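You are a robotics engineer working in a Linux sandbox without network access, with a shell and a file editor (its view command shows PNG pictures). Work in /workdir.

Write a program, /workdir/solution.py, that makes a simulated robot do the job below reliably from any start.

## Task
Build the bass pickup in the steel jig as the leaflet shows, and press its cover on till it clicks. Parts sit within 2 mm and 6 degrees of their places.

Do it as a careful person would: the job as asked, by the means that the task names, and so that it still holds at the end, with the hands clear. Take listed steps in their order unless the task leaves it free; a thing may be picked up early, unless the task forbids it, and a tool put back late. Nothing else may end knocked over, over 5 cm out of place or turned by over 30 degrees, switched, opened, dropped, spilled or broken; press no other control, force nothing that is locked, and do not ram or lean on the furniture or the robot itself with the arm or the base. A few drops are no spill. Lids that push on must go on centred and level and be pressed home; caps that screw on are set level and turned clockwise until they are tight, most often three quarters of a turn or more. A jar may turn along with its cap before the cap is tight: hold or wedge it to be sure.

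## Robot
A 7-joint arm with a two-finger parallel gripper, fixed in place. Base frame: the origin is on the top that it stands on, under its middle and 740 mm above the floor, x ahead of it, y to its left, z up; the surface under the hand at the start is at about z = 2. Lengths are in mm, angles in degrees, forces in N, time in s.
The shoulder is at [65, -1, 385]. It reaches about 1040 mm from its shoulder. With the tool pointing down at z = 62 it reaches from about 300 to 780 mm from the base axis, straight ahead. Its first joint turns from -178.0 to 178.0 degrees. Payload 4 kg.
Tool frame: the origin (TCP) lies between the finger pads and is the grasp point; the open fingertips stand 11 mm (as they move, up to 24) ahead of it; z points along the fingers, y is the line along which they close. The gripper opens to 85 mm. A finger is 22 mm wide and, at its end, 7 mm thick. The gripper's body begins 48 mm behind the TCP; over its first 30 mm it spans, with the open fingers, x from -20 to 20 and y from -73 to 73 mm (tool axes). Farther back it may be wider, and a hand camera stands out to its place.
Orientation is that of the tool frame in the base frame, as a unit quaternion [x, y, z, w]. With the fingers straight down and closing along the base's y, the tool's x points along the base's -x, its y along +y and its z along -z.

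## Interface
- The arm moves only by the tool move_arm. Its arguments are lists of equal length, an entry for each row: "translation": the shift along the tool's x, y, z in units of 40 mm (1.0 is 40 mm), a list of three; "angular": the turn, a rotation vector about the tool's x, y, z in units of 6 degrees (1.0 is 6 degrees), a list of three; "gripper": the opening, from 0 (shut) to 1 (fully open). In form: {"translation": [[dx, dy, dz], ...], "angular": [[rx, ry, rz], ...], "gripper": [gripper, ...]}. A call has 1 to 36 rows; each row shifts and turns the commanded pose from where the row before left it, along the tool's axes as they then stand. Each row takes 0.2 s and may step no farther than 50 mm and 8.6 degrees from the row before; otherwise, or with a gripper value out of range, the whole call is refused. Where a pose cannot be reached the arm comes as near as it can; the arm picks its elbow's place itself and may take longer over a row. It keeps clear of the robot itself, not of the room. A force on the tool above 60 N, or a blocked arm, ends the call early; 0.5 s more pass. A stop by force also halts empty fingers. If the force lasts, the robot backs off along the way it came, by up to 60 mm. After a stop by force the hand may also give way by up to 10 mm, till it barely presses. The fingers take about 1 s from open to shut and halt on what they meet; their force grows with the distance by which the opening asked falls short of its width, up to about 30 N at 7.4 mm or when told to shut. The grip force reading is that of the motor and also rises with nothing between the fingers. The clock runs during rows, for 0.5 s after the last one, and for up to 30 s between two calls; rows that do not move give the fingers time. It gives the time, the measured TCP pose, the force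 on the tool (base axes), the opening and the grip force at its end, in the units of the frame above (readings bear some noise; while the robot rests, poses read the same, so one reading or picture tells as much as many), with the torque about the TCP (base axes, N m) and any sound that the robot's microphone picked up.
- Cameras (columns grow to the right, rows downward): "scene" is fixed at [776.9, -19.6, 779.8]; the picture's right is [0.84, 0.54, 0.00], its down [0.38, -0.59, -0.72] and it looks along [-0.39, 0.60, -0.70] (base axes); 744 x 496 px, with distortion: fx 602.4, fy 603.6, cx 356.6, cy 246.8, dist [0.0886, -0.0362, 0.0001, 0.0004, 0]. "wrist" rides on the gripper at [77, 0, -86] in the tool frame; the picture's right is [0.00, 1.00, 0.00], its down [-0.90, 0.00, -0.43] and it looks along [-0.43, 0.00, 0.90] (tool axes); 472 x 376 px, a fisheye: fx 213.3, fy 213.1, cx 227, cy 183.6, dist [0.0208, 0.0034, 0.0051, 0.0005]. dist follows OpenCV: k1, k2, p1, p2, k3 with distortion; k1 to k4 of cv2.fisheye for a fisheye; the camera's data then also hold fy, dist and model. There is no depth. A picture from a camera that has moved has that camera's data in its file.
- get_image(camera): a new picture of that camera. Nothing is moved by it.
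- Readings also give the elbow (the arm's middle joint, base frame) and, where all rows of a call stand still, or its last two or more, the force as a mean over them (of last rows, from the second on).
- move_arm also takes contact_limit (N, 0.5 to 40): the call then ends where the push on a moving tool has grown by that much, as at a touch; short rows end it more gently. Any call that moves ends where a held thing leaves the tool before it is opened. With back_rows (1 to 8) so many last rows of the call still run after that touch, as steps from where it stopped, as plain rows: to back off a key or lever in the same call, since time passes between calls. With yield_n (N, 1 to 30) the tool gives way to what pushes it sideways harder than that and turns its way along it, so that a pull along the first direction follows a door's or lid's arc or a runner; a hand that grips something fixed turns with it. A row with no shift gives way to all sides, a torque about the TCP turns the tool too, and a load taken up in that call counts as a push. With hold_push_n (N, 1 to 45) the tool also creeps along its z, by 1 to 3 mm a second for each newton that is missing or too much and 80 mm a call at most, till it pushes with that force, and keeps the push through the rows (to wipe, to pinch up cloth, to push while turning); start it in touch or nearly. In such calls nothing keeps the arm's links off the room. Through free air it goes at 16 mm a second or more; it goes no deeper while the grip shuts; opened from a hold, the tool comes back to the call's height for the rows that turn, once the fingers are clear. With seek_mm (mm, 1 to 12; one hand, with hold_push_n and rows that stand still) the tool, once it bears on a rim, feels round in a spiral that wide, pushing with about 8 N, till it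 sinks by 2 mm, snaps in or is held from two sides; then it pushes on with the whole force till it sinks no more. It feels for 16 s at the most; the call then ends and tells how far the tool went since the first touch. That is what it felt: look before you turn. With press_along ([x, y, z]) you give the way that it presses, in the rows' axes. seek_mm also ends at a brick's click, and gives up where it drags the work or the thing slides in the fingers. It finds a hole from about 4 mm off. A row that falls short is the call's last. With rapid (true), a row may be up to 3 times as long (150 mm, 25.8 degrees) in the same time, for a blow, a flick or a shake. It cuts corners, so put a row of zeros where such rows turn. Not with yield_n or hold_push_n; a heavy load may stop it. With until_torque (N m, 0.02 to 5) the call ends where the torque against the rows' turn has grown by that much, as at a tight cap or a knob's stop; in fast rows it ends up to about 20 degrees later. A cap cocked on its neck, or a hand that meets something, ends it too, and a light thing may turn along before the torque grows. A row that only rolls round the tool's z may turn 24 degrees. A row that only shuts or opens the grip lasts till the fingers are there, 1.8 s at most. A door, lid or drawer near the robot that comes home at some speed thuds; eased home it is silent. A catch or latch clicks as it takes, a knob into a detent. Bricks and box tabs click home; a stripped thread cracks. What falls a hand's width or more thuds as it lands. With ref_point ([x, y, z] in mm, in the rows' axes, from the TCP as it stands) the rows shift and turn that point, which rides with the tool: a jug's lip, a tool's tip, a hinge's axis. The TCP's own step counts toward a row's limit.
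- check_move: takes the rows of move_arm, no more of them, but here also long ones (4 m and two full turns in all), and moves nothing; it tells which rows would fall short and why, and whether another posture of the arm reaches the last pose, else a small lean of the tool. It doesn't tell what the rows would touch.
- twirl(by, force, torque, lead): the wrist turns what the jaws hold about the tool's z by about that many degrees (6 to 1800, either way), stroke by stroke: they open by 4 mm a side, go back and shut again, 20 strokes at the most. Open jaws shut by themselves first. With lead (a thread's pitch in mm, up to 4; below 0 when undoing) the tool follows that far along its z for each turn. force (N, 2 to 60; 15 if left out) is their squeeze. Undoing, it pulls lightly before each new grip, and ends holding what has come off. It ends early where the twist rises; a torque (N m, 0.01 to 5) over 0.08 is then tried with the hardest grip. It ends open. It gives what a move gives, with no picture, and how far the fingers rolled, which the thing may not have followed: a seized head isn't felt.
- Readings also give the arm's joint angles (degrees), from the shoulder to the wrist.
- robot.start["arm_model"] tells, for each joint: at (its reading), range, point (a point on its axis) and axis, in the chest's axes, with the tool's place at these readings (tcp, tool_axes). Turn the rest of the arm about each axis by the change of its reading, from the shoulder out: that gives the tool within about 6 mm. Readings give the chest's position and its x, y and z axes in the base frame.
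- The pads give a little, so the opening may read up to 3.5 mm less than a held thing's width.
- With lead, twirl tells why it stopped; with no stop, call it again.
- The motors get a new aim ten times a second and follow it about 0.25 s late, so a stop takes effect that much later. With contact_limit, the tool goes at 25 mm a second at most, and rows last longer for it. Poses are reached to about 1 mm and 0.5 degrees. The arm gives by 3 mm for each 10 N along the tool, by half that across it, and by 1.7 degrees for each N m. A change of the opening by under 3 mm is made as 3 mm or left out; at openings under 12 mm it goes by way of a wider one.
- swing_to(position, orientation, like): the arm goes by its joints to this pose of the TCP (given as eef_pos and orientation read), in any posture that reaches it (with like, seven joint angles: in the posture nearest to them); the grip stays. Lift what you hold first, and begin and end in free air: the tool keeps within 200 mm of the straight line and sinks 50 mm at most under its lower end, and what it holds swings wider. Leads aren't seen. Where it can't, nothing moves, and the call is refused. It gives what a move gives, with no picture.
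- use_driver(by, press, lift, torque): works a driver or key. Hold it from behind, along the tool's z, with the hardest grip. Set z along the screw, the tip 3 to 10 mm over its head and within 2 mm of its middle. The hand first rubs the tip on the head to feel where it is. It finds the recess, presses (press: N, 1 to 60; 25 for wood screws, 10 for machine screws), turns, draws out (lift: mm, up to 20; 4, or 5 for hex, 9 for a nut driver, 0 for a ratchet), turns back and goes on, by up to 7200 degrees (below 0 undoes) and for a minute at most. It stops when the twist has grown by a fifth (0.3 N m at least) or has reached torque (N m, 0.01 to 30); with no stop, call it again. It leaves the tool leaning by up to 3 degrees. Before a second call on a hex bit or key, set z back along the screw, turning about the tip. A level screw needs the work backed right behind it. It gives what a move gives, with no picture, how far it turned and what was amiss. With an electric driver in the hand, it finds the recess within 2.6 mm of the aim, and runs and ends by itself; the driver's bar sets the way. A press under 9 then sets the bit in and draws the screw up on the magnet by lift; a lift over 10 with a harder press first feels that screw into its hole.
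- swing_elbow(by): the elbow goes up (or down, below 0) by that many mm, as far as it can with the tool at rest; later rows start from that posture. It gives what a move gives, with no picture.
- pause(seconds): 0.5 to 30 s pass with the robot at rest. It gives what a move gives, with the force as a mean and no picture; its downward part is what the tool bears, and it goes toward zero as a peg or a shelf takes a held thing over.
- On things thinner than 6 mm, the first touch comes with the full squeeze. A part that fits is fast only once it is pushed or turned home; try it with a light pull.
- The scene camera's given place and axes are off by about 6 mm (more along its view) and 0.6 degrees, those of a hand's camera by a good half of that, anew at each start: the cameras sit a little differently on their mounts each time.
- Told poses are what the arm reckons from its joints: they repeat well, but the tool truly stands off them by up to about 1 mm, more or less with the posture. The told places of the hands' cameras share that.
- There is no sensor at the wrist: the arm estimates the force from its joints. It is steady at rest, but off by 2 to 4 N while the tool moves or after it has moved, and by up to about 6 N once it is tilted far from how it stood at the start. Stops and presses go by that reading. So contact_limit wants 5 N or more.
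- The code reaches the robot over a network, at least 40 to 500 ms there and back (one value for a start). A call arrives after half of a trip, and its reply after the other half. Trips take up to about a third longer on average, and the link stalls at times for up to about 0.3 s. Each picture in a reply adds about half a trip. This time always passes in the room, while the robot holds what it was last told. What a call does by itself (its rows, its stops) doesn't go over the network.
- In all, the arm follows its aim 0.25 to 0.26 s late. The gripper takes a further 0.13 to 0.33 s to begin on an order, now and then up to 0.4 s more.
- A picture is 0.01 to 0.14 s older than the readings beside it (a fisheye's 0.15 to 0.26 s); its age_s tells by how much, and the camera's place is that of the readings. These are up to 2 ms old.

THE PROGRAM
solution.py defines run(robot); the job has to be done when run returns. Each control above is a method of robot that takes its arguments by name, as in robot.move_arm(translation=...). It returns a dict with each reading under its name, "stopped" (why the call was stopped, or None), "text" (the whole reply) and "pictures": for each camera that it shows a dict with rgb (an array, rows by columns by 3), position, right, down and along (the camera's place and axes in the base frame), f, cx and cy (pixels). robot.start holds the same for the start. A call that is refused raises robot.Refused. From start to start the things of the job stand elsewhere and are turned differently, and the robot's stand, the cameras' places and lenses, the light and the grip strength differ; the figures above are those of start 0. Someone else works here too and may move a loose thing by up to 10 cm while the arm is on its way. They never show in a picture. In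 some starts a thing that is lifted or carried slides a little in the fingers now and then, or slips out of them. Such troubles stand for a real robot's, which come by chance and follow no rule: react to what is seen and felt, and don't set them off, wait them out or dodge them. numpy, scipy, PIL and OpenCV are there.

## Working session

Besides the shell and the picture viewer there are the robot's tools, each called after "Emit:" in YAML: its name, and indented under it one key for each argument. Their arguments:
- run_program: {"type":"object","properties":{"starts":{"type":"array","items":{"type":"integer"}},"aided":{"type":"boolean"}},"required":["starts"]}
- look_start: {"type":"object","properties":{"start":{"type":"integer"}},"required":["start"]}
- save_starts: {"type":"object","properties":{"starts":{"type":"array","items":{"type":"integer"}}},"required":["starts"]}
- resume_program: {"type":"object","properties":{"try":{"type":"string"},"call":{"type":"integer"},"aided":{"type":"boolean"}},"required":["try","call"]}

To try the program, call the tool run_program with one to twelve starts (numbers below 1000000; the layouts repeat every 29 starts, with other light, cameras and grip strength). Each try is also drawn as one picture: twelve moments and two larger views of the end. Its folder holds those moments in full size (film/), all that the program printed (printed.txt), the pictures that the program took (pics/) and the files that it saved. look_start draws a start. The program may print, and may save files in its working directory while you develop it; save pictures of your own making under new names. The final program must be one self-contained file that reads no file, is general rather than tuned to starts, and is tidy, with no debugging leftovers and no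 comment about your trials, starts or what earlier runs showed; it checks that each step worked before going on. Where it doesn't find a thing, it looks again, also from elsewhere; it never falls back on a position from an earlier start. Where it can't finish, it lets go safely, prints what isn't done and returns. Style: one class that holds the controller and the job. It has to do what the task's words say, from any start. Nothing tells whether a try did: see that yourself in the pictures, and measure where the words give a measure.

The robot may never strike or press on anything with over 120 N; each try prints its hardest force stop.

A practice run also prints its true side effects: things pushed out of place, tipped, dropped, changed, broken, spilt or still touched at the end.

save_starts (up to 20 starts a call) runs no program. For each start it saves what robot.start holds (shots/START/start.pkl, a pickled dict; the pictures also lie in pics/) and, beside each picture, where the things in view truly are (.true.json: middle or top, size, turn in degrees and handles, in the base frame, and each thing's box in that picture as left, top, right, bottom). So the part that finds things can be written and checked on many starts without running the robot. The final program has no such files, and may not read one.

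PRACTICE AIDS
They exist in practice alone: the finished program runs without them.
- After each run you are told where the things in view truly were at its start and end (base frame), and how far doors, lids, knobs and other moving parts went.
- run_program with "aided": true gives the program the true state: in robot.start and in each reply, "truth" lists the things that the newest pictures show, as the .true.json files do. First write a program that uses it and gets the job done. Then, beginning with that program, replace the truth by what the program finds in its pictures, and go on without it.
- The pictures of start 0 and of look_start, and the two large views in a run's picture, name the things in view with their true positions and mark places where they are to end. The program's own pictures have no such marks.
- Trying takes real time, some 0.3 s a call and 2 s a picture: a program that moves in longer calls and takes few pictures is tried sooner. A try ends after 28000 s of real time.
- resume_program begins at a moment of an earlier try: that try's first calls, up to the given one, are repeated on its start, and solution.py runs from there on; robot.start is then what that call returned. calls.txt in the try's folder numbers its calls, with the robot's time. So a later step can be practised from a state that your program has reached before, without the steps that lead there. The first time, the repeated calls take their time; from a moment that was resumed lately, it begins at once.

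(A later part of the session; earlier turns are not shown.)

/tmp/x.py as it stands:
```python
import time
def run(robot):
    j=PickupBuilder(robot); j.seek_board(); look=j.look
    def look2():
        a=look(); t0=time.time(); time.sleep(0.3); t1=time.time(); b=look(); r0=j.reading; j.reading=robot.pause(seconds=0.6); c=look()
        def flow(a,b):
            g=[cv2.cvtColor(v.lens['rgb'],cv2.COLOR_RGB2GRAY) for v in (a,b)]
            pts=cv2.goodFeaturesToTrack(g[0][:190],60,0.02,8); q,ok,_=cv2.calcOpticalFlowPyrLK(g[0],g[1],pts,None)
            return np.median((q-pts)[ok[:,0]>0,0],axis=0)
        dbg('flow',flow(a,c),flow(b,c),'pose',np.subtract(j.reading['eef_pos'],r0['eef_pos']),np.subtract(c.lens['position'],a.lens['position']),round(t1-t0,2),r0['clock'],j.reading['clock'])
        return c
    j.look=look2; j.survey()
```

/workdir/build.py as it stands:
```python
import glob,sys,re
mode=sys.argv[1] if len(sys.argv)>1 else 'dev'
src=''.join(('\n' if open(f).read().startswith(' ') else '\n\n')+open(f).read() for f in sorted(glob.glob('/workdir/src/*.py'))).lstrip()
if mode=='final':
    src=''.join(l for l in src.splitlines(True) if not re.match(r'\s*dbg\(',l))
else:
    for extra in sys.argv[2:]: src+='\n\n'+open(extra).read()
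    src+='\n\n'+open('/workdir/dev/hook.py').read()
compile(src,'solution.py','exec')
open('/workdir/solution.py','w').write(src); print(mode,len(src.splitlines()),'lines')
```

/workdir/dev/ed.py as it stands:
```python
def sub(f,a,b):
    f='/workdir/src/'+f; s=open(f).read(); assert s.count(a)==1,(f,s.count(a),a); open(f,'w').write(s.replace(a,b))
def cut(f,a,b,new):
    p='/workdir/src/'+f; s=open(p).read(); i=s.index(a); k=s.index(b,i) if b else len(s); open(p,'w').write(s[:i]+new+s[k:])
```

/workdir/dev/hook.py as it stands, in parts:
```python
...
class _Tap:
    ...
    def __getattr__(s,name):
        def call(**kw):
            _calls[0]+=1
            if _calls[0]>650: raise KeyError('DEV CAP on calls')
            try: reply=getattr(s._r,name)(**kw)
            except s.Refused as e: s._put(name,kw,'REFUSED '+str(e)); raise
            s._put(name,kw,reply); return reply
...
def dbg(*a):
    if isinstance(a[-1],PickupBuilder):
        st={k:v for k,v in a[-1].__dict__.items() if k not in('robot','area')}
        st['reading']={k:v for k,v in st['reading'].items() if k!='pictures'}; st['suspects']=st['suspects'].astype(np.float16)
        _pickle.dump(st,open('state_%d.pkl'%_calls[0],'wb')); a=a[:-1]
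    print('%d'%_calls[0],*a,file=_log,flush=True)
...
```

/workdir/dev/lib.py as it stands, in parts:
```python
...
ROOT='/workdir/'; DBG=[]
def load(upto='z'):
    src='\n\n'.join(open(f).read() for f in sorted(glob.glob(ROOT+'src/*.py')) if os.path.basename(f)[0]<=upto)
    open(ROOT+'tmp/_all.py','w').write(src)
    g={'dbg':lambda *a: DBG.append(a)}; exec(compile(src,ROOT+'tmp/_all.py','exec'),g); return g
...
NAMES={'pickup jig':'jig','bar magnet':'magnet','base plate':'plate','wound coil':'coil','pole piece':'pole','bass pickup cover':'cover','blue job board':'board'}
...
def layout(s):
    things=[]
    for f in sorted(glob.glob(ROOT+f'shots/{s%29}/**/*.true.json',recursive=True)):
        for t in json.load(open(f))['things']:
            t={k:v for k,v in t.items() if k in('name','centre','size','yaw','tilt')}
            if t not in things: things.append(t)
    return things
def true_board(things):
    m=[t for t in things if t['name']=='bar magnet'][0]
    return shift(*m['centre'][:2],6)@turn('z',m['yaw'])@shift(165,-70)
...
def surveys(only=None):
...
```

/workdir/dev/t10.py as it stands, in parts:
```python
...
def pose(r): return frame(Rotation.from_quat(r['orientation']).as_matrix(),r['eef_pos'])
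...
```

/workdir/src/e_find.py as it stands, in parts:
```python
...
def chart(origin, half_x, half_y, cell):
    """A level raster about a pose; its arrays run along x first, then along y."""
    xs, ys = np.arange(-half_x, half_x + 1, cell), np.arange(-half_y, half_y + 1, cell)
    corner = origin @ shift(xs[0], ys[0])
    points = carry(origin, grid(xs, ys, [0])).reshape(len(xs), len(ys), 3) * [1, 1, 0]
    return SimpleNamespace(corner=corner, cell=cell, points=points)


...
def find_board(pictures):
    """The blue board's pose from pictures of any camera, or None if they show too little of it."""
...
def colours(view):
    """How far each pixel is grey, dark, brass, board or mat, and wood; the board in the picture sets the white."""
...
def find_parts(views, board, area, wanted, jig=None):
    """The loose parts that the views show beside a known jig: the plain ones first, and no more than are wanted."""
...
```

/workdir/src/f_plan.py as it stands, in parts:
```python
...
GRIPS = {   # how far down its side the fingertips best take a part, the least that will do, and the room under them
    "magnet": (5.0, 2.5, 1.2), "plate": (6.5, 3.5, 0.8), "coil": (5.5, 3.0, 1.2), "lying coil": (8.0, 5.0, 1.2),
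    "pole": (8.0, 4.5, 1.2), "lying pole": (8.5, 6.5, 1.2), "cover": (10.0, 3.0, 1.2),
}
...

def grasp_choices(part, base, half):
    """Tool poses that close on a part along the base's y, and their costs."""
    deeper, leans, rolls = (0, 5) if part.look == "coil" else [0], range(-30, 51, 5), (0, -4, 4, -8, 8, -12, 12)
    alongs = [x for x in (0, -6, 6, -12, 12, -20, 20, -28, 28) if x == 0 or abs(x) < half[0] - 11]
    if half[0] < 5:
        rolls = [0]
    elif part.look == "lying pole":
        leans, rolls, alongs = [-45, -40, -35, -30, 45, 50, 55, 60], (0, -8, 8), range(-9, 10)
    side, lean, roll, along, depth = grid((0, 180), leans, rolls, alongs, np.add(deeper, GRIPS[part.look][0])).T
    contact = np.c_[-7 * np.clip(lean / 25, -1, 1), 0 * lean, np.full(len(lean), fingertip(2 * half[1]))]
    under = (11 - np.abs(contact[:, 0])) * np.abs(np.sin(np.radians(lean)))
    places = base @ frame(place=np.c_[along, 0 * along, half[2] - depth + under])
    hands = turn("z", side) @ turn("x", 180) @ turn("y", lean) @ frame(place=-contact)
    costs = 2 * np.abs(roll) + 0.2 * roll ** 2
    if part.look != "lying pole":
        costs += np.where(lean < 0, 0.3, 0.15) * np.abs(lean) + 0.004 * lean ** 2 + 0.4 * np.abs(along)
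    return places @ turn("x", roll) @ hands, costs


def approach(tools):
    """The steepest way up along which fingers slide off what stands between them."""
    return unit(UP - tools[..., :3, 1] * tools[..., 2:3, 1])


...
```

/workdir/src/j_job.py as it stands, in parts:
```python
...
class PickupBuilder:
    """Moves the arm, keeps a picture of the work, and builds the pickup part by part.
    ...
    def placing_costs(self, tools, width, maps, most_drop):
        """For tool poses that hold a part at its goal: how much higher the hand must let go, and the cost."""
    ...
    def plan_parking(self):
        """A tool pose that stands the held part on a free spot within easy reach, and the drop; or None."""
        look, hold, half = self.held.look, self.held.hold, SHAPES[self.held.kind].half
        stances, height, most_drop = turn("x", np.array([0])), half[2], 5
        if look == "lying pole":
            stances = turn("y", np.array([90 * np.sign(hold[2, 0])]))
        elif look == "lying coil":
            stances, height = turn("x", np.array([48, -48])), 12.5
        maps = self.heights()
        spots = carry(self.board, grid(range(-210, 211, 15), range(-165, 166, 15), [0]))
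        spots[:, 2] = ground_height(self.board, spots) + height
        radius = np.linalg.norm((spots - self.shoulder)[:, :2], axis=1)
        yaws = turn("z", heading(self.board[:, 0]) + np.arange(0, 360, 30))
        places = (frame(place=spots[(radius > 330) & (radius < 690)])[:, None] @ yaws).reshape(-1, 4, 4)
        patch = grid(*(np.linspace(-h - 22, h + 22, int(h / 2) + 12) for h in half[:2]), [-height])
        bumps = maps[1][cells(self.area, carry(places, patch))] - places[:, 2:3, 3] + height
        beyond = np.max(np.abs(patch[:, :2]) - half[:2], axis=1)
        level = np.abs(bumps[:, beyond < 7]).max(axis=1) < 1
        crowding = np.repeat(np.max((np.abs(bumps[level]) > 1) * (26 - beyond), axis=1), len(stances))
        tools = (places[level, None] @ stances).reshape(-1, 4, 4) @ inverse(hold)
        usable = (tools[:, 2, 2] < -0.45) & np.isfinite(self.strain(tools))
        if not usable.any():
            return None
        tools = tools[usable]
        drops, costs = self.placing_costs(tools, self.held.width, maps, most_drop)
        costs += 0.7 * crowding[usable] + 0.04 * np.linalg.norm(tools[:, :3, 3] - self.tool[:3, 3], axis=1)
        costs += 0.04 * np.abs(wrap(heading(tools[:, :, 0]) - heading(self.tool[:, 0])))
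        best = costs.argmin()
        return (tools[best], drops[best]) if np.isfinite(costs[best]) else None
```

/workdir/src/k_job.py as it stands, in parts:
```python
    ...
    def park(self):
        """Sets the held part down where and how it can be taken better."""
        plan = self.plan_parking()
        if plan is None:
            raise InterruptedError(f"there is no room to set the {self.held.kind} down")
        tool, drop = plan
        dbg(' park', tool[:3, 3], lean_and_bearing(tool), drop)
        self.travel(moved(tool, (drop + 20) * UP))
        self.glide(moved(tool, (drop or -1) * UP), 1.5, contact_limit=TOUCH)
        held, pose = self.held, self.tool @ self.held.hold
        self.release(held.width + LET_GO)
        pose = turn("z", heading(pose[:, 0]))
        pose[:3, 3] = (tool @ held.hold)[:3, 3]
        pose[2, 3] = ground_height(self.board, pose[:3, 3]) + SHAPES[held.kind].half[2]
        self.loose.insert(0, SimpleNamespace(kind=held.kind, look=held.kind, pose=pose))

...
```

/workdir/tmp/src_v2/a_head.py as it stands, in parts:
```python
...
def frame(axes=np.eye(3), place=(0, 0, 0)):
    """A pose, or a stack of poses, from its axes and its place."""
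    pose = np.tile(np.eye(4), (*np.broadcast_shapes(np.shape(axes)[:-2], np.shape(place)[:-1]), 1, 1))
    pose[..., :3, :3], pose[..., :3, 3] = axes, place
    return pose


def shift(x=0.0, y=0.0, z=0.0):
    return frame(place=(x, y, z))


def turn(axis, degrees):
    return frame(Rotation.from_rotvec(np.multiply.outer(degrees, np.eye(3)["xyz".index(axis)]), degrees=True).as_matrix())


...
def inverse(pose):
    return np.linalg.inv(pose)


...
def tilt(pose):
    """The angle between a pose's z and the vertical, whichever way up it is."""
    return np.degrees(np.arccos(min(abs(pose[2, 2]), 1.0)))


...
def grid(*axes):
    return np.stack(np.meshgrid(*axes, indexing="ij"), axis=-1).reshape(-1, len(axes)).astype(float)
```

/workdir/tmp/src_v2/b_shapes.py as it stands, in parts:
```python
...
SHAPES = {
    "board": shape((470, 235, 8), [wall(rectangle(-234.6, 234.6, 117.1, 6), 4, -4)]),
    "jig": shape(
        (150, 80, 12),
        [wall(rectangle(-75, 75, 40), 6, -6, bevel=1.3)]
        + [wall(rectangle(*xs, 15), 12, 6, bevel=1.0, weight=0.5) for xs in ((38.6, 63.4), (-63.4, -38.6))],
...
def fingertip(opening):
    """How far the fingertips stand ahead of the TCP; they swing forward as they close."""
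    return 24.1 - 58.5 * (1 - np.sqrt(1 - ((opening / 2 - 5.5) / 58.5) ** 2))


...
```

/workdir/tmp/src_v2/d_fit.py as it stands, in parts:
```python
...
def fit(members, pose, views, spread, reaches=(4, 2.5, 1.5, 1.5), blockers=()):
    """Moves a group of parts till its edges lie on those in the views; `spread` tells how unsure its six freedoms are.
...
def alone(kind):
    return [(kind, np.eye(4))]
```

```bash
cd /workdir/dev && cat > /tmp/e4.py <<'E'
import sys,re; sys.path.insert(0,'/workdir/dev')
from ed import sub,cut
cut('f_plan.py','def grasp_choices','def approach','''def grasp_choices(look, base, half):
    """Tool poses that close on a box along its y, and their costs. A lying pole's sides are taken aslant, to stand it up."""
    deeper, leans, rolls = (0, 5) if look == "coil" else [0], range(-30, 51, 5), (0, -4, 4, -8, 8, -12, 12)
    alongs = [x for x in (0, -6, 6, -12, 12, -20, 20, -28, 28) if x == 0 or abs(x) < half[0] - 11]
    narrow = half[0] < 5
    aslant = look == "lying pole" and not narrow
    if narrow:
        rolls, alongs = [0], (0, -6, 6)
    elif aslant:
        leans, rolls, alongs = [-45, -40, -35, -30, 45, 50, 55, 60], (0, -8, 8), range(-9, 10)
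    side, lean, roll, along, depth = grid((0, 180), leans, rolls, alongs, np.add(deeper, GRIPS[look][0])).T
    contact = np.c_[-7 * np.clip(lean / 25, -1, 1), 0 * lean, np.full(len(lean), fingertip(2 * half[1]))]
    under = (11 - np.abs(contact[:, 0])) * np.abs(np.sin(np.radians(lean)))
    places = base @ frame(place=np.c_[along, 0 * along, half[2] - depth + under])
    hands = turn("z", side) @ turn("x", 180) @ turn("y", lean) @ frame(place=-contact)
    costs = 2 * np.abs(roll) + 0.2 * roll ** 2
    if not aslant:
        costs += np.where(lean < 0, 0.3, 0.15) * np.abs(lean) + 0.004 * lean ** 2 + (2 if narrow else 0.4) * np.abs(along)
    if narrow:
        costs[np.abs(contact[:, 0] - along * np.cos(np.radians(side))) > 7.1] = np.inf
    return places @ turn("x", roll) @ hands, costs


''')
sub('j_job.py','grasp_choices(part, base, half)','grasp_choices(part.look, base, half)')
sub('j_job.py','''                    if part.look == "lying pole":
                        total +=''','''                    if part.look == "lying pole" and width < 15:
                        total +=''')
sub('j_job.py','''"""A tool pose that stands the held part on a free spot within easy reach, and the drop; or None."""
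        look, hold, half = self.held.look, self.held.hold, SHAPES[self.held.kind].half
        stances, height, most_drop = turn("x", np.array([0])), half[2], 5
        if look == "lying pole":
            stances = turn("y", np.array([90 * np.sign(hold[2, 0])]))
        elif look == "lying coil":
            stances, height = turn("x", np.array([48, -48])), 12.5
''','''"""A tool pose that sets the held part on a free spot within easy reach, the drop, and how the part
        then looks: upright, unless it is a pole held by its ends. None if there is no such spot."""
        held, hold = self.held, self.held.hold
        look = held.look if held.look == "lying pole" and held.width > 15 else held.kind
        stances, half, height = turn("x", np.array([0])), SHAPES[look].half, SHAPES[look].half[2]
        if held.look == "lying coil":
            stances, height = turn("x", np.array([48, -48])), 12.5
        elif held.look != look:
            stances = turn("y", np.array([90 * np.sign(hold[2, 0])]))
''')
sub('j_job.py','self.placing_costs(tools, self.held.width, maps, most_drop)\n        costs += 0.7','self.placing_costs(tools, held.width, maps, 5)\n        costs += 0.7')
sub('j_job.py','return (tools[best], drops[best]) if','return (tools[best], drops[best], look) if')
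sub('k_job.py','tool, drop = plan\n','tool, drop, look = plan\n')
sub('k_job.py','''SHAPES[held.kind].half[2]
        self.loose.insert(0, SimpleNamespace(kind=held.kind, look=held.kind, pose=pose))''','''SHAPES[look].half[2]
        self.loose.insert(0, SimpleNamespace(kind=held.kind, look=look, pose=pose))''')
E
python /tmp/e4.py
cat > x_slip.py <<'E'
_move=PickupBuilder.move
_rng=[]
def _slip(self,poses,opening=None,**options):
    if not _rng: _rng.append(np.random.default_rng(int(abs(self.robot.start['eef_pos'][0])*1000+self.robot.start['pictures']['scene']['f']*100)+_SEED)); _rng.append(0)
    rng=_rng[0]
    if self.held and opening is None and self.jig is not None and _rng[1]<_MOST:
        near=[i for i,p in enumerate(poses) if np.linalg.norm((p-self.jig)[:2,3])<_NEAR]
        if near and rng.random()<_P.get(self.held.kind,0):
            _rng[1]+=1; k=near[int(rng.random()**_EARLY*len(near))]; w=self.held.width
            rows=list(poses[:k+1])+list(poses[k+1:k+2])
            _move(self,rows,[0]*k+[w+3]*(len(rows)-k)); _move(self,[self.aim],w+4); _move(self,[self.aim@shift(z=-12)],w+4); 
            self.held,held=None,self.held; _move(self,[self.aim@shift(z=-25)],0); _move(self,[self.aim],0); self.held=held
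            dbg('INJECTED',held.kind,(inverse(self.jig)@poses[k]@held.hold)[:3,3])
            raise InterruptedError('injected slip')
    return _move(self,poses,opening,**options)
PickupBuilder.move=_slip
E
cat > tfind.py <<'E'
from lib import *
import time
np.set_printoptions(precision=1,suppress=True,linewidth=200)
stats={}; done=set()
for s,vs in surveys(list(map(int,sys.argv[1:]))):
    if s in done: continue
    done.add(s); t0=time.time(); L=layout(s); B0=true_board(L); DBG.clear()
    for v in vs: v.colours=colours(v); v.held=[]
    st=pickle.load(open(ROOT+f'shots/{s%29}/start.pkl','rb')); b=find_board(list(st['pictures'].values()))
    b,sc=fit(alone('board'),b,vs,np.array([15,15,2,.01,.01,3]),(16,12,8,5,3,2))
    area=chart(b,380,320,2); off=b[:3,3]-B0[:3,3]
    parts=find_parts(vs,b,area,dict(jig=1,plate=1,cover=1,magnet=1,coil=2,pole=8))
    out=''
    for p in parts:
        T=min((t for t in L if NAMES.get(t['name'])==p.kind),key=lambda t:np.linalg.norm(t['centre']-p.pose[:3,3]))
        e=(p.pose@shift(z={'jig':7,'plate':4.5}.get(p.kind,0)))[:3,3]-T['centre']-off; tl=tilt(p.pose) if p.look!='lying pole' else 90; et=tl-min(T['tilt'],180-T['tilt'])
        bad=np.linalg.norm(e)>3.5 or abs(et)>7
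        if bad: out+=' BAD %s %s %.0f/%d m%.2f s%.2f|'%(p.look,e,tl,T['tilt'],p.merit,p.score)
        else: stats.setdefault(p.look,[]).append([*e,et,p.merit*10,p.score*10])
    if out or len(parts)<14: print(s,len(parts),out,round(time.time()-t0),flush=True)
for k,v in stats.items(): v=np.array(v); print(k,len(v),'mean',v.mean(0),'sd',v.std(0),'min merit',v[:,4].min().round(1))
E
time python tfind.py
```

```text
11 14  BAD pole [-0.2  1.  -0.6] 12/25 m0.32 s0.52| 15
58 14  BAD coil [-2.2 -1.   4.6] 11/11 m0.68 s0.74| 13
69 14  BAD pole [-0.3  0.7 -2. ] 7/25 m0.34 s0.57| 15
79 14  BAD coil [-3.9 -1.5  6.4] 3/0 m0.77 s0.86| 12
jig 27 mean [ 0.4 -0.2  1.1  1.3  7.6  8. ] sd [0.2 0.3 0.4 0.6 0.7 0.4] min merit 5.8
plate 27 mean [-0.2 -0.1 -0.1  0.6  6.   8.4] sd [0.3 0.4 0.6 0.6 0.7 0.5] min merit 4.4
cover 27 mean [-0.1 -0.1  1.   0.4  7.3  9.1] sd [0.4 0.2 0.7 0.5 0.6 0.6] min merit 5.3
magnet 27 mean [-0.3 -0.2  0.   1.3  8.2  8.4] sd [0.3 0.4 0.5 0.5 0.4 0.4] min merit 7.2
coil 49 mean [-0.1  0.1  0.6  0.7  6.8  7.9] sd [0.5 0.4 1.  1.5 0.6 0.6] min merit 5.5
pole 193 mean [-0.2 -0.  -0.2  2.2  5.5  6.6] sd [0.5 0.5 0.5 1.2 0.6 0.4] min merit 3.9
lying pole 21 mean [ 0.6 -0.7  0.1  0.   5.1  5.9] sd [1.1 1.  0.4 0.  1.1 0.9] min merit 3.5
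lying coil 3 mean [-0.2  0.6  0.3 -3.6  5.3  7.1] sd [0.3 0.5 0.2 0.3 0.7 0.2] min merit 4.2
real	6m26.249s
user	7m48.345s
sys	0m3.094s
```

```bash
cd /workdir && sed -i 's/_calls\[0\]>650/_calls[0]>1000/' dev/hook.py && (echo "_P={'magnet':.3,'plate':.3,'coil':.22,'pole':.12,'cover':.3}; _NEAR=70; _MOST=6; _SEED=0; _EARLY=1.5"; cat dev/x_slip.py) > /tmp/x.py; python build.py dev /tmp/x.py
```

```text
dev 1418 lines
```

Emit:
run_program:
  starts: [61,62,63,64,66,67]
  aided: true

```text
start 61: the program ran to its end; ended at 654 s after 388 calls; force stops 0; side effects: none; picture: runs/019_start61/film.png
truly, at the start (base frame, mm): pickup jig middle [445.0, 430.0, 23.0], turned 90.0 degrees; bar magnet middle [345.0, 265.0, 21.0], turned 90.0 degrees; base plate middle [352.0, 494.0, 22.0], turned -99.0 degrees; wound coil middle [547.0, 395.0, 14.0], turned -47.0 degrees; wound coil middle [437.0, 572.0, 17.0], turned 48.0 degrees; pole piece middle [281.0, 186.0, 12.0], turned -87.0 degrees; pole piece middle [337.0, 204.0, 20.0], turned -170.0 degrees; pole piece middle [420.0, 207.0, 20.0], turned 91.0 degrees; pole piece middle [379.0, 260.0, 20.0], turned -96.0 degrees; pole piece middle [550.0, 302.0, 12.0], turned 137.0 degrees; pole piece middle [307.0, 581.0, 20.0], turned 51.0 degrees; pole piece middle [391.0, 317.0, 20.0], turned 167.0 degrees; pole piece middle [277.0, 405.0, 12.0], turned 27.0 degrees; bass pickup cover middle [537.0, 618.0, 17.0], turned 149.0 degrees; leaflet middle [-9.0, 457.0, 133.0], turned 94.0 degrees; blue job board middle [415.0, 430.0, 10.0], turned 90.0 degrees
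truly, at the end (base frame, mm): pickup jig middle [445.0, 430.0, 23.0], turned 90.0 degrees; base plate middle [445.0, 430.0, 34.0], turned -90.0 degrees; wound coil middle [456.0, 430.0, 37.0], turned -90.0 degrees; wound coil middle [435.0, 430.0, 37.0], turned 89.0 degrees; pole piece middle [281.0, 186.0, 12.0], turned -87.0 degrees; pole piece middle [337.0, 204.0, 20.0], turned -170.0 degrees; pole piece middle [420.0, 207.0, 20.0], turned 91.0 degrees; pole piece middle [379.0, 260.0, 20.0], turned -96.0 degrees; pole piece middle [550.0, 302.0, 12.0], turned 137.0 degrees; pole piece middle [307.0, 581.0, 20.0], turned 51.0 degrees; pole piece middle [391.0, 317.0, 20.0], turned 167.0 degrees; pole piece middle [277.0, 405.0, 12.0], turned 27.0 degrees; bass pickup cover middle [537.0, 618.0, 17.0], turned 149.0 degrees; maple caddy middle [415.0, 808.0, 13.0], turned 90.0 degrees; blue job board middle [415.0, 430.0, 10.0], turned 90.0 degrees; leaflet middle [-9.0, 457.0, 133.0], turned 94.0 degrees
Setback: injected slip.
The plate lies amiss and is taken up again.
Setback: stopped in row 1: the held thing left the tool; the commanded pose is now the measured one.
Setback: stopped in row 5: the held thing left the tool; the commanded pose is now the measured one.
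Setback: injected slip.
Setback: there is no room to grasp the coil.
Setback: the coil is not where it was.
Setback: the coil is not where it was.
Setback: the coil is not where it was.
Setback: the coil is not where it was.
Setback: the coil is not where it was.
Setback: the coil is not where it was.
Setback: the coil is not where it was.
Setback: the coil is not where it was.
Not fitted: 1 x coil, 8 x pole, 1 x cover.

start 62: the program ran to its end; ended at 759 s after 388 calls; force stops 0; side effects: none; picture: runs/019_start62/film.png
truly, at the start (base frame, mm): pickup jig middle [529.0, 472.0, 23.0], turned -24.0 degrees; bar magnet middle [345.0, 265.0, 21.0], turned 90.0 degrees; base plate middle [362.0, 470.0, 23.0], turned 176.0 degrees; wound coil middle [526.0, 635.0, 17.0], turned 14.0 degrees; wound coil middle [410.0, 659.0, 17.0], turned -168.0 degrees; pole piece middle [284.0, 182.0, 12.0], turned 5.0 degrees; pole piece middle [499.0, 357.0, 20.0], turned 167.0 degrees; pole piece middle [543.0, 215.0, 12.0], turned -71.0 degrees; pole piece middle [447.0, 378.0, 20.0], turned 135.0 degrees; pole piece middle [403.0, 296.0, 20.0], turned -101.0 degrees; pole piece middle [531.0, 350.0, 20.0], turned -135.0 degrees; pole piece middle [434.0, 286.0, 20.0], turned 105.0 degrees; pole piece middle [315.0, 565.0, 20.0], turned 122.0 degrees; bass pickup cover middle [296.0, 623.0, 18.0], turned -163.0 degrees; polish bottle middle [480.0, 130.0, 52.0], turned 90.0 degrees; fret oil bottle middle [549.0, 130.0, 43.0], turned 90.0 degrees
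truly, at the end (base frame, mm): pickup jig middle [529.0, 472.0, 23.0], turned -24.0 degrees; base plate middle [530.0, 472.0, 34.0], turned 156.0 degrees; wound coil middle [526.0, 463.0, 37.0], turned -23.0 degrees; wound coil middle [534.0, 483.0, 37.0], turned 157.0 degrees; pole piece middle [284.0, 182.0, 12.0], turned 5.0 degrees; pole piece middle [499.0, 357.0, 20.0], turned 167.0 degrees; pole piece middle [543.0, 215.0, 12.0], turned -71.0 degrees; pole piece middle [447.0, 378.0, 20.0], turned 135.0 degrees; pole piece middle [403.0, 296.0, 20.0], turned -101.0 degrees; pole piece middle [531.0, 350.0, 20.0], turned -135.0 degrees; pole piece middle [434.0, 286.0, 20.0], turned 105.0 degrees; pole piece middle [315.0, 565.0, 20.0], turned 122.0 degrees; bass pickup cover middle [296.0, 623.0, 18.0], turned -163.0 degrees; maple caddy middle [415.0, 808.0, 13.0], turned 90.0 degrees; blue job board middle [415.0, 430.0, 10.0], turned 90.0 degrees; leaflet middle [-14.0, 521.0, 133.0], turned 72.0 degrees
Setback: injected slip.
The plate lies amiss and is taken up again.
Setback: injected slip.
Setback: there is no room to grasp the coil.
Setback: the coil is not where it was.
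Setback: the coil is not where it was.
Setback: the coil is not where it was.
Setback: the coil is not where it was.
Setback: the coil is not where it was.
Setback: the coil is not where it was.
Setback: the coil is not where it was.
Setback: the coil is not where it was.
Setback: the coil is not where it was.
Setback: the coil is not where it was.
Not fitted: 1 x coil, 8 x pole, 1 x cover.

start 63: the program ran to its end; ended at 564 s after 334 calls; force stops 0; side effects: none; picture: runs/019_start63/film.png
truly, at the start (base frame, mm): pickup jig middle [463.0, 473.0, 23.0], turned 127.0 degrees; bar magnet middle [295.0, 315.0, 21.0], turned 90.0 degrees; base plate middle [232.0, 485.0, 14.0], turned 176.0 degrees; wound coil middle [504.0, 654.0, 14.0], turned 143.0 degrees; wound coil middle [357.0, 669.0, 17.0], turned -32.0 degrees; pole piece middle [232.0, 265.0, 12.0], turned -153.0 degrees; pole piece middle [326.0, 530.0, 20.0], turned 107.0 degrees; pole piece middle [502.0, 337.0, 12.0], turned 90.0 degrees; pole piece middle [233.0, 340.0, 12.0], turned -3.0 degrees; pole piece middle [281.0, 402.0, 20.0], turned 21.0 degrees; pole piece middle [348.0, 567.0, 20.0], turned 64.0 degrees; pole piece middle [353.0, 421.0, 20.0], turned 175.0 degrees; pole piece middle [456.0, 602.0, 20.0], turned 115.0 degrees; bass pickup cover middle [246.0, 673.0, 18.0], turned 136.0 degrees; polish bottle middle [430.0, 180.0, 52.0], turned 90.0 degrees; pick tin middle [422.0, 105.0, 30.0], turned 90.0 degrees
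truly, at the end (base frame, mm): pickup jig middle [463.0, 473.0, 23.0], turned 127.0 degrees; bar magnet middle [462.0, 473.0, 25.0], turned 127.0 degrees; base plate middle [232.0, 485.0, 14.0], turned 176.0 degrees; wound coil middle [504.0, 654.0, 14.0], turned 143.0 degrees; wound coil middle [357.0, 669.0, 17.0], turned -32.0 degrees; pole piece middle [232.0, 265.0, 12.0], turned -153.0 degrees; pole piece middle [326.0, 530.0, 20.0], turned 107.0 degrees; pole piece middle [502.0, 337.0, 12.0], turned 90.0 degrees; pole piece middle [233.0, 340.0, 12.0], turned -3.0 degrees; pole piece middle [281.0, 402.0, 20.0], turned 21.0 degrees; pole piece middle [348.0, 567.0, 20.0], turned 64.0 degrees; pole piece middle [353.0, 421.0, 20.0], turned 175.0 degrees; pole piece middle [456.0, 602.0, 20.0], turned 115.0 degrees; bass pickup cover middle [246.0, 673.0, 18.0], turned 136.0 degrees; blue job board middle [365.0, 480.0, 10.0], turned 90.0 degrees; maple caddy middle [365.0, 858.0, 13.0], turned 90.0 degrees
Setback: injected slip.
Setback: there is no room to grasp the magnet.
Setback: the magnet is not where it was.
Setback: the fingers missed the magnet.
Setback: the magnet is not where it was.
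Setback: there is no room to grasp the magnet.
Setback: the magnet is not where it was.
Setback: the fingers missed the magnet.
Setback: there is no room to grasp the magnet.
Setback: the fingers missed the magnet.
Setback: the magnet is not where it was.
Setback: the fingers missed the magnet.
Setback: the magnet is not where it was.
Not fitted: 1 x magnet, 1 x plate, 2 x coil, 8 x pole, 1 x cover.

start 64: the program ran to its end; ended at 1192 s after 1000 calls; force stops 0; side effects: bp pole is still touched; picture: runs/019_start64/film.png
truly, at the start (base frame, mm): pickup jig middle [395.0, 480.0, 23.0], turned 90.0 degrees; bar magnet middle [295.0, 315.0, 21.0], turned 90.0 degrees; base plate middle [421.0, 274.0, 22.0], turned -89.0 degrees; wound coil middle [476.0, 592.0, 17.0], turned -166.0 degrees; wound coil middle [406.0, 667.0, 17.0], turned -142.0 degrees; pole piece middle [386.0, 353.0, 20.0], turned 2.0 degrees; pole piece middle [226.0, 396.0, 12.0], turned -146.0 degrees; pole piece middle [255.0, 257.0, 20.0], turned -163.0 degrees; pole piece middle [461.0, 466.0, 20.0], turned 112.0 degrees; pole piece middle [227.0, 482.0, 12.0], turned 106.0 degrees; pole piece middle [361.0, 361.0, 20.0], turned -143.0 degrees; pole piece middle [503.0, 439.0, 12.0], turned 119.0 degrees; pole piece middle [297.0, 382.0, 20.0], turned 4.0 degrees; bass pickup cover middle [279.0, 639.0, 18.0], turned -178.0 degrees; polish bottle middle [430.0, 180.0, 52.0], turned 90.0 degrees; pick tin middle [422.0, 105.0, 30.0], turned 90.0 degrees
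truly, at the end (base frame, mm): pickup jig middle [396.0, 480.0, 23.0], turned 90.0 degrees; base plate middle [396.0, 481.0, 34.0], turned -90.0 degrees; wound coil middle [407.0, 481.0, 37.0], turned -91.0 degrees; wound coil middle [385.0, 481.0, 37.0], turned -90.0 degrees; pole piece middle [386.0, 353.0, 20.0], turned 2.0 degrees; pole piece middle [407.0, 509.0, 38.0], turned 177.0 degrees; pole piece middle [409.0, 483.0, 48.0], turned 25.0 degrees; pole piece middle [461.0, 466.0, 20.0], turned 112.0 degrees; pole piece middle [381.0, 469.0, 48.0], turned -156.0 degrees; pole piece middle [385.0, 492.0, 62.0], turned -75.0 degrees; pole piece middle [389.0, 493.0, 48.0], turned 134.0 degrees; pole piece middle [385.0, 509.0, 38.0], turned 17.0 degrees; bass pickup cover middle [279.0, 639.0, 18.0], turned -178.0 degrees; blue job board middle [365.0, 480.0, 10.0], turned 90.0 degrees; polish bottle middle [430.0, 180.0, 52.0], turned 90.0 degrees; fret oil bottle middle [499.0, 180.0, 43.0], turned 90.0 degrees
Setback: injected slip.
Setback: injected slip.
Setback: injected slip.
Setback: injected slip.
Setback: injected slip.
The pole lies amiss and is taken up again.
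Setback: injected slip.
The pole lies amiss and is taken up again.
Traceback (most recent call last):
  File "solution.py", line 1380, in _slip
    return _move(self,poses,opening,**options)
  File "solution.py", line 834, in move
    self.reading = self.robot.move_arm(
                   ~~~~~~~~~~~~~~~~~~~^
  File "solution.py", line 1397, in call
    if _calls[0]>1000: raise KeyError('DEV CAP on calls')
                       ^^^^^^^^^^^^^^^^^^^^^^^^^^^^^^^^^^
KeyError: 'DEV CAP on calls'

start 66: the program ran to its end; ended at 618 s after 348 calls; force stops 0; side effects: none; picture: runs/019_start66/film.png
truly, at the start (base frame, mm): pickup jig middle [445.0, 480.0, 23.0], turned 90.0 degrees; bar magnet middle [345.0, 315.0, 21.0], turned 90.0 degrees; base plate middle [312.0, 464.0, 21.0], turned 2.0 degrees; wound coil middle [548.0, 560.0, 14.0], turned 6.0 degrees; wound coil middle [529.0, 703.0, 17.0], turned -147.0 degrees; pole piece middle [421.0, 379.0, 20.0], turned -66.0 degrees; pole piece middle [380.0, 372.0, 20.0], turned -111.0 degrees; pole piece middle [286.0, 377.0, 12.0], turned -27.0 degrees; pole piece middle [545.0, 420.0, 7.0], turned -90.0 degrees; pole piece middle [424.0, 341.0, 20.0], turned -94.0 degrees; pole piece middle [310.0, 587.0, 20.0], turned 71.0 degrees; pole piece middle [459.0, 232.0, 7.0], turned 0.0 degrees; pole piece middle [474.0, 326.0, 20.0], turned -73.0 degrees; bass pickup cover middle [340.0, 669.0, 18.0], turned 25.0 degrees; wax jar middle [549.0, 105.0, 25.0], turned 90.0 degrees; pick tin middle [472.0, 105.0, 30.0], turned 90.0 degrees
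truly, at the end (base frame, mm): pickup jig middle [445.0, 480.0, 23.0], turned 90.0 degrees; bar magnet middle [424.0, 450.0, 30.0], turned 55.0 degrees; base plate middle [312.0, 464.0, 21.0], turned 2.0 degrees; wound coil middle [548.0, 560.0, 14.0], turned 6.0 degrees; wound coil middle [529.0, 703.0, 17.0], turned -147.0 degrees; pole piece middle [380.0, 372.0, 20.0], turned -111.0 degrees; pole piece middle [286.0, 377.0, 12.0], turned -27.0 degrees; pole piece middle [545.0, 420.0, 7.0], turned -90.0 degrees; pole piece middle [424.0, 341.0, 20.0], turned -94.0 degrees; pole piece middle [310.0, 587.0, 20.0], turned 71.0 degrees; pole piece middle [459.0, 232.0, 7.0], turned 0.0 degrees; bass pickup cover middle [340.0, 669.0, 18.0], turned 25.0 degrees; blue job board middle [415.0, 480.0, 10.0], turned 90.0 degrees; maple caddy middle [415.0, 858.0, 13.0], turned 90.0 degrees
Setback: injected slip.
Setback: the fingers missed the magnet.
Setback: the magnet is not where it was.
Setback: the fingers missed the magnet.
Setback: the magnet is not where it was.
Setback: the fingers missed the magnet.
Setback: the magnet is not where it was.
Setback: the fingers missed the magnet.
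Setback: the magnet is not where it was.
Setback: the fingers missed the magnet.
Setback: the magnet is not where it was.
Setback: the fingers missed the magnet.
Setback: the magnet is not where it was.
Not fitted: 1 x magnet, 1 x plate, 2 x coil, 8 x pole, 1 x cover.

start 67: the program ran to its end; ended at 511 s after 268 calls; force stops 0; side effects: none; picture: runs/019_start67/film.png
truly, at the start (base frame, mm): pickup jig middle [345.0, 480.0, 23.0], turned 90.0 degrees; bar magnet middle [245.0, 315.0, 21.0], turned 90.0 degrees; base plate middle [206.0, 507.0, 22.0], turned 48.0 degrees; wound coil middle [429.0, 700.0, 17.0], turned -66.0 degrees; wound coil middle [449.0, 597.0, 14.0], turned 56.0 degrees; pole piece middle [327.0, 358.0, 20.0], turned -123.0 degrees; pole piece middle [385.0, 230.0, 12.0], turned 160.0 degrees; pole piece middle [394.0, 375.0, 20.0], turned -169.0 degrees; pole piece middle [330.0, 580.0, 20.0], turned -76.0 degrees; pole piece middle [306.0, 312.0, 20.0], turned 173.0 degrees; pole piece middle [207.0, 377.0, 20.0], turned 137.0 degrees; pole piece middle [216.0, 232.0, 12.0], turned 103.0 degrees; pole piece middle [245.0, 629.0, 20.0], turned 80.0 degrees; bass pickup cover middle [182.0, 670.0, 16.0], turned -121.0 degrees; leaflet middle [-54.0, 520.0, 133.0], turned 91.0 degrees; blue job board middle [315.0, 480.0, 10.0], turned 90.0 degrees
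truly, at the end (base frame, mm): pickup jig middle [345.0, 480.0, 23.0], turned 90.0 degrees; bar magnet middle [307.0, 420.0, 25.0], turned 90.0 degrees; base plate middle [206.0, 507.0, 22.0], turned 48.0 degrees; wound coil middle [429.0, 700.0, 17.0], turned -66.0 degrees; wound coil middle [449.0, 597.0, 14.0], turned 56.0 degrees; pole piece middle [327.0, 358.0, 20.0], turned -123.0 degrees; pole piece middle [385.0, 230.0, 12.0], turned 160.0 degrees; pole piece middle [394.0, 375.0, 20.0], turned -169.0 degrees; pole piece middle [330.0, 580.0, 20.0], turned -76.0 degrees; pole piece middle [306.0, 312.0, 20.0], turned 173.0 degrees; pole piece middle [207.0, 377.0, 20.0], turned 137.0 degrees; pole piece middle [216.0, 232.0, 12.0], turned 103.0 degrees; pole piece middle [245.0, 629.0, 20.0], turned 80.0 degrees; bass pickup cover middle [182.0, 670.0, 16.0], turned -121.0 degrees; blue job board middle [315.0, 480.0, 10.0], turned 90.0 degrees; maple caddy middle [315.0, 858.0, 13.0], turned 90.0 degrees
Setback: injected slip.
Setback: injected slip.
Setback: injected slip.
Setback: the magnet is not where it was.
Setback: the magnet is not where it was.
Setback: the magnet is not where it was.
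Setback: the magnet is not where it was.
Setback: the magnet is not where it was.
Setback: the magnet is not where it was.
Setback: the magnet is not where it was.
Setback: the magnet is not where it was.
Setback: the magnet is not where it was.
Setback: the magnet is not where it was.
Not fitted: 1 x magnet, 1 x plate, 2 x coil, 8 x pole, 1 x cover.
```

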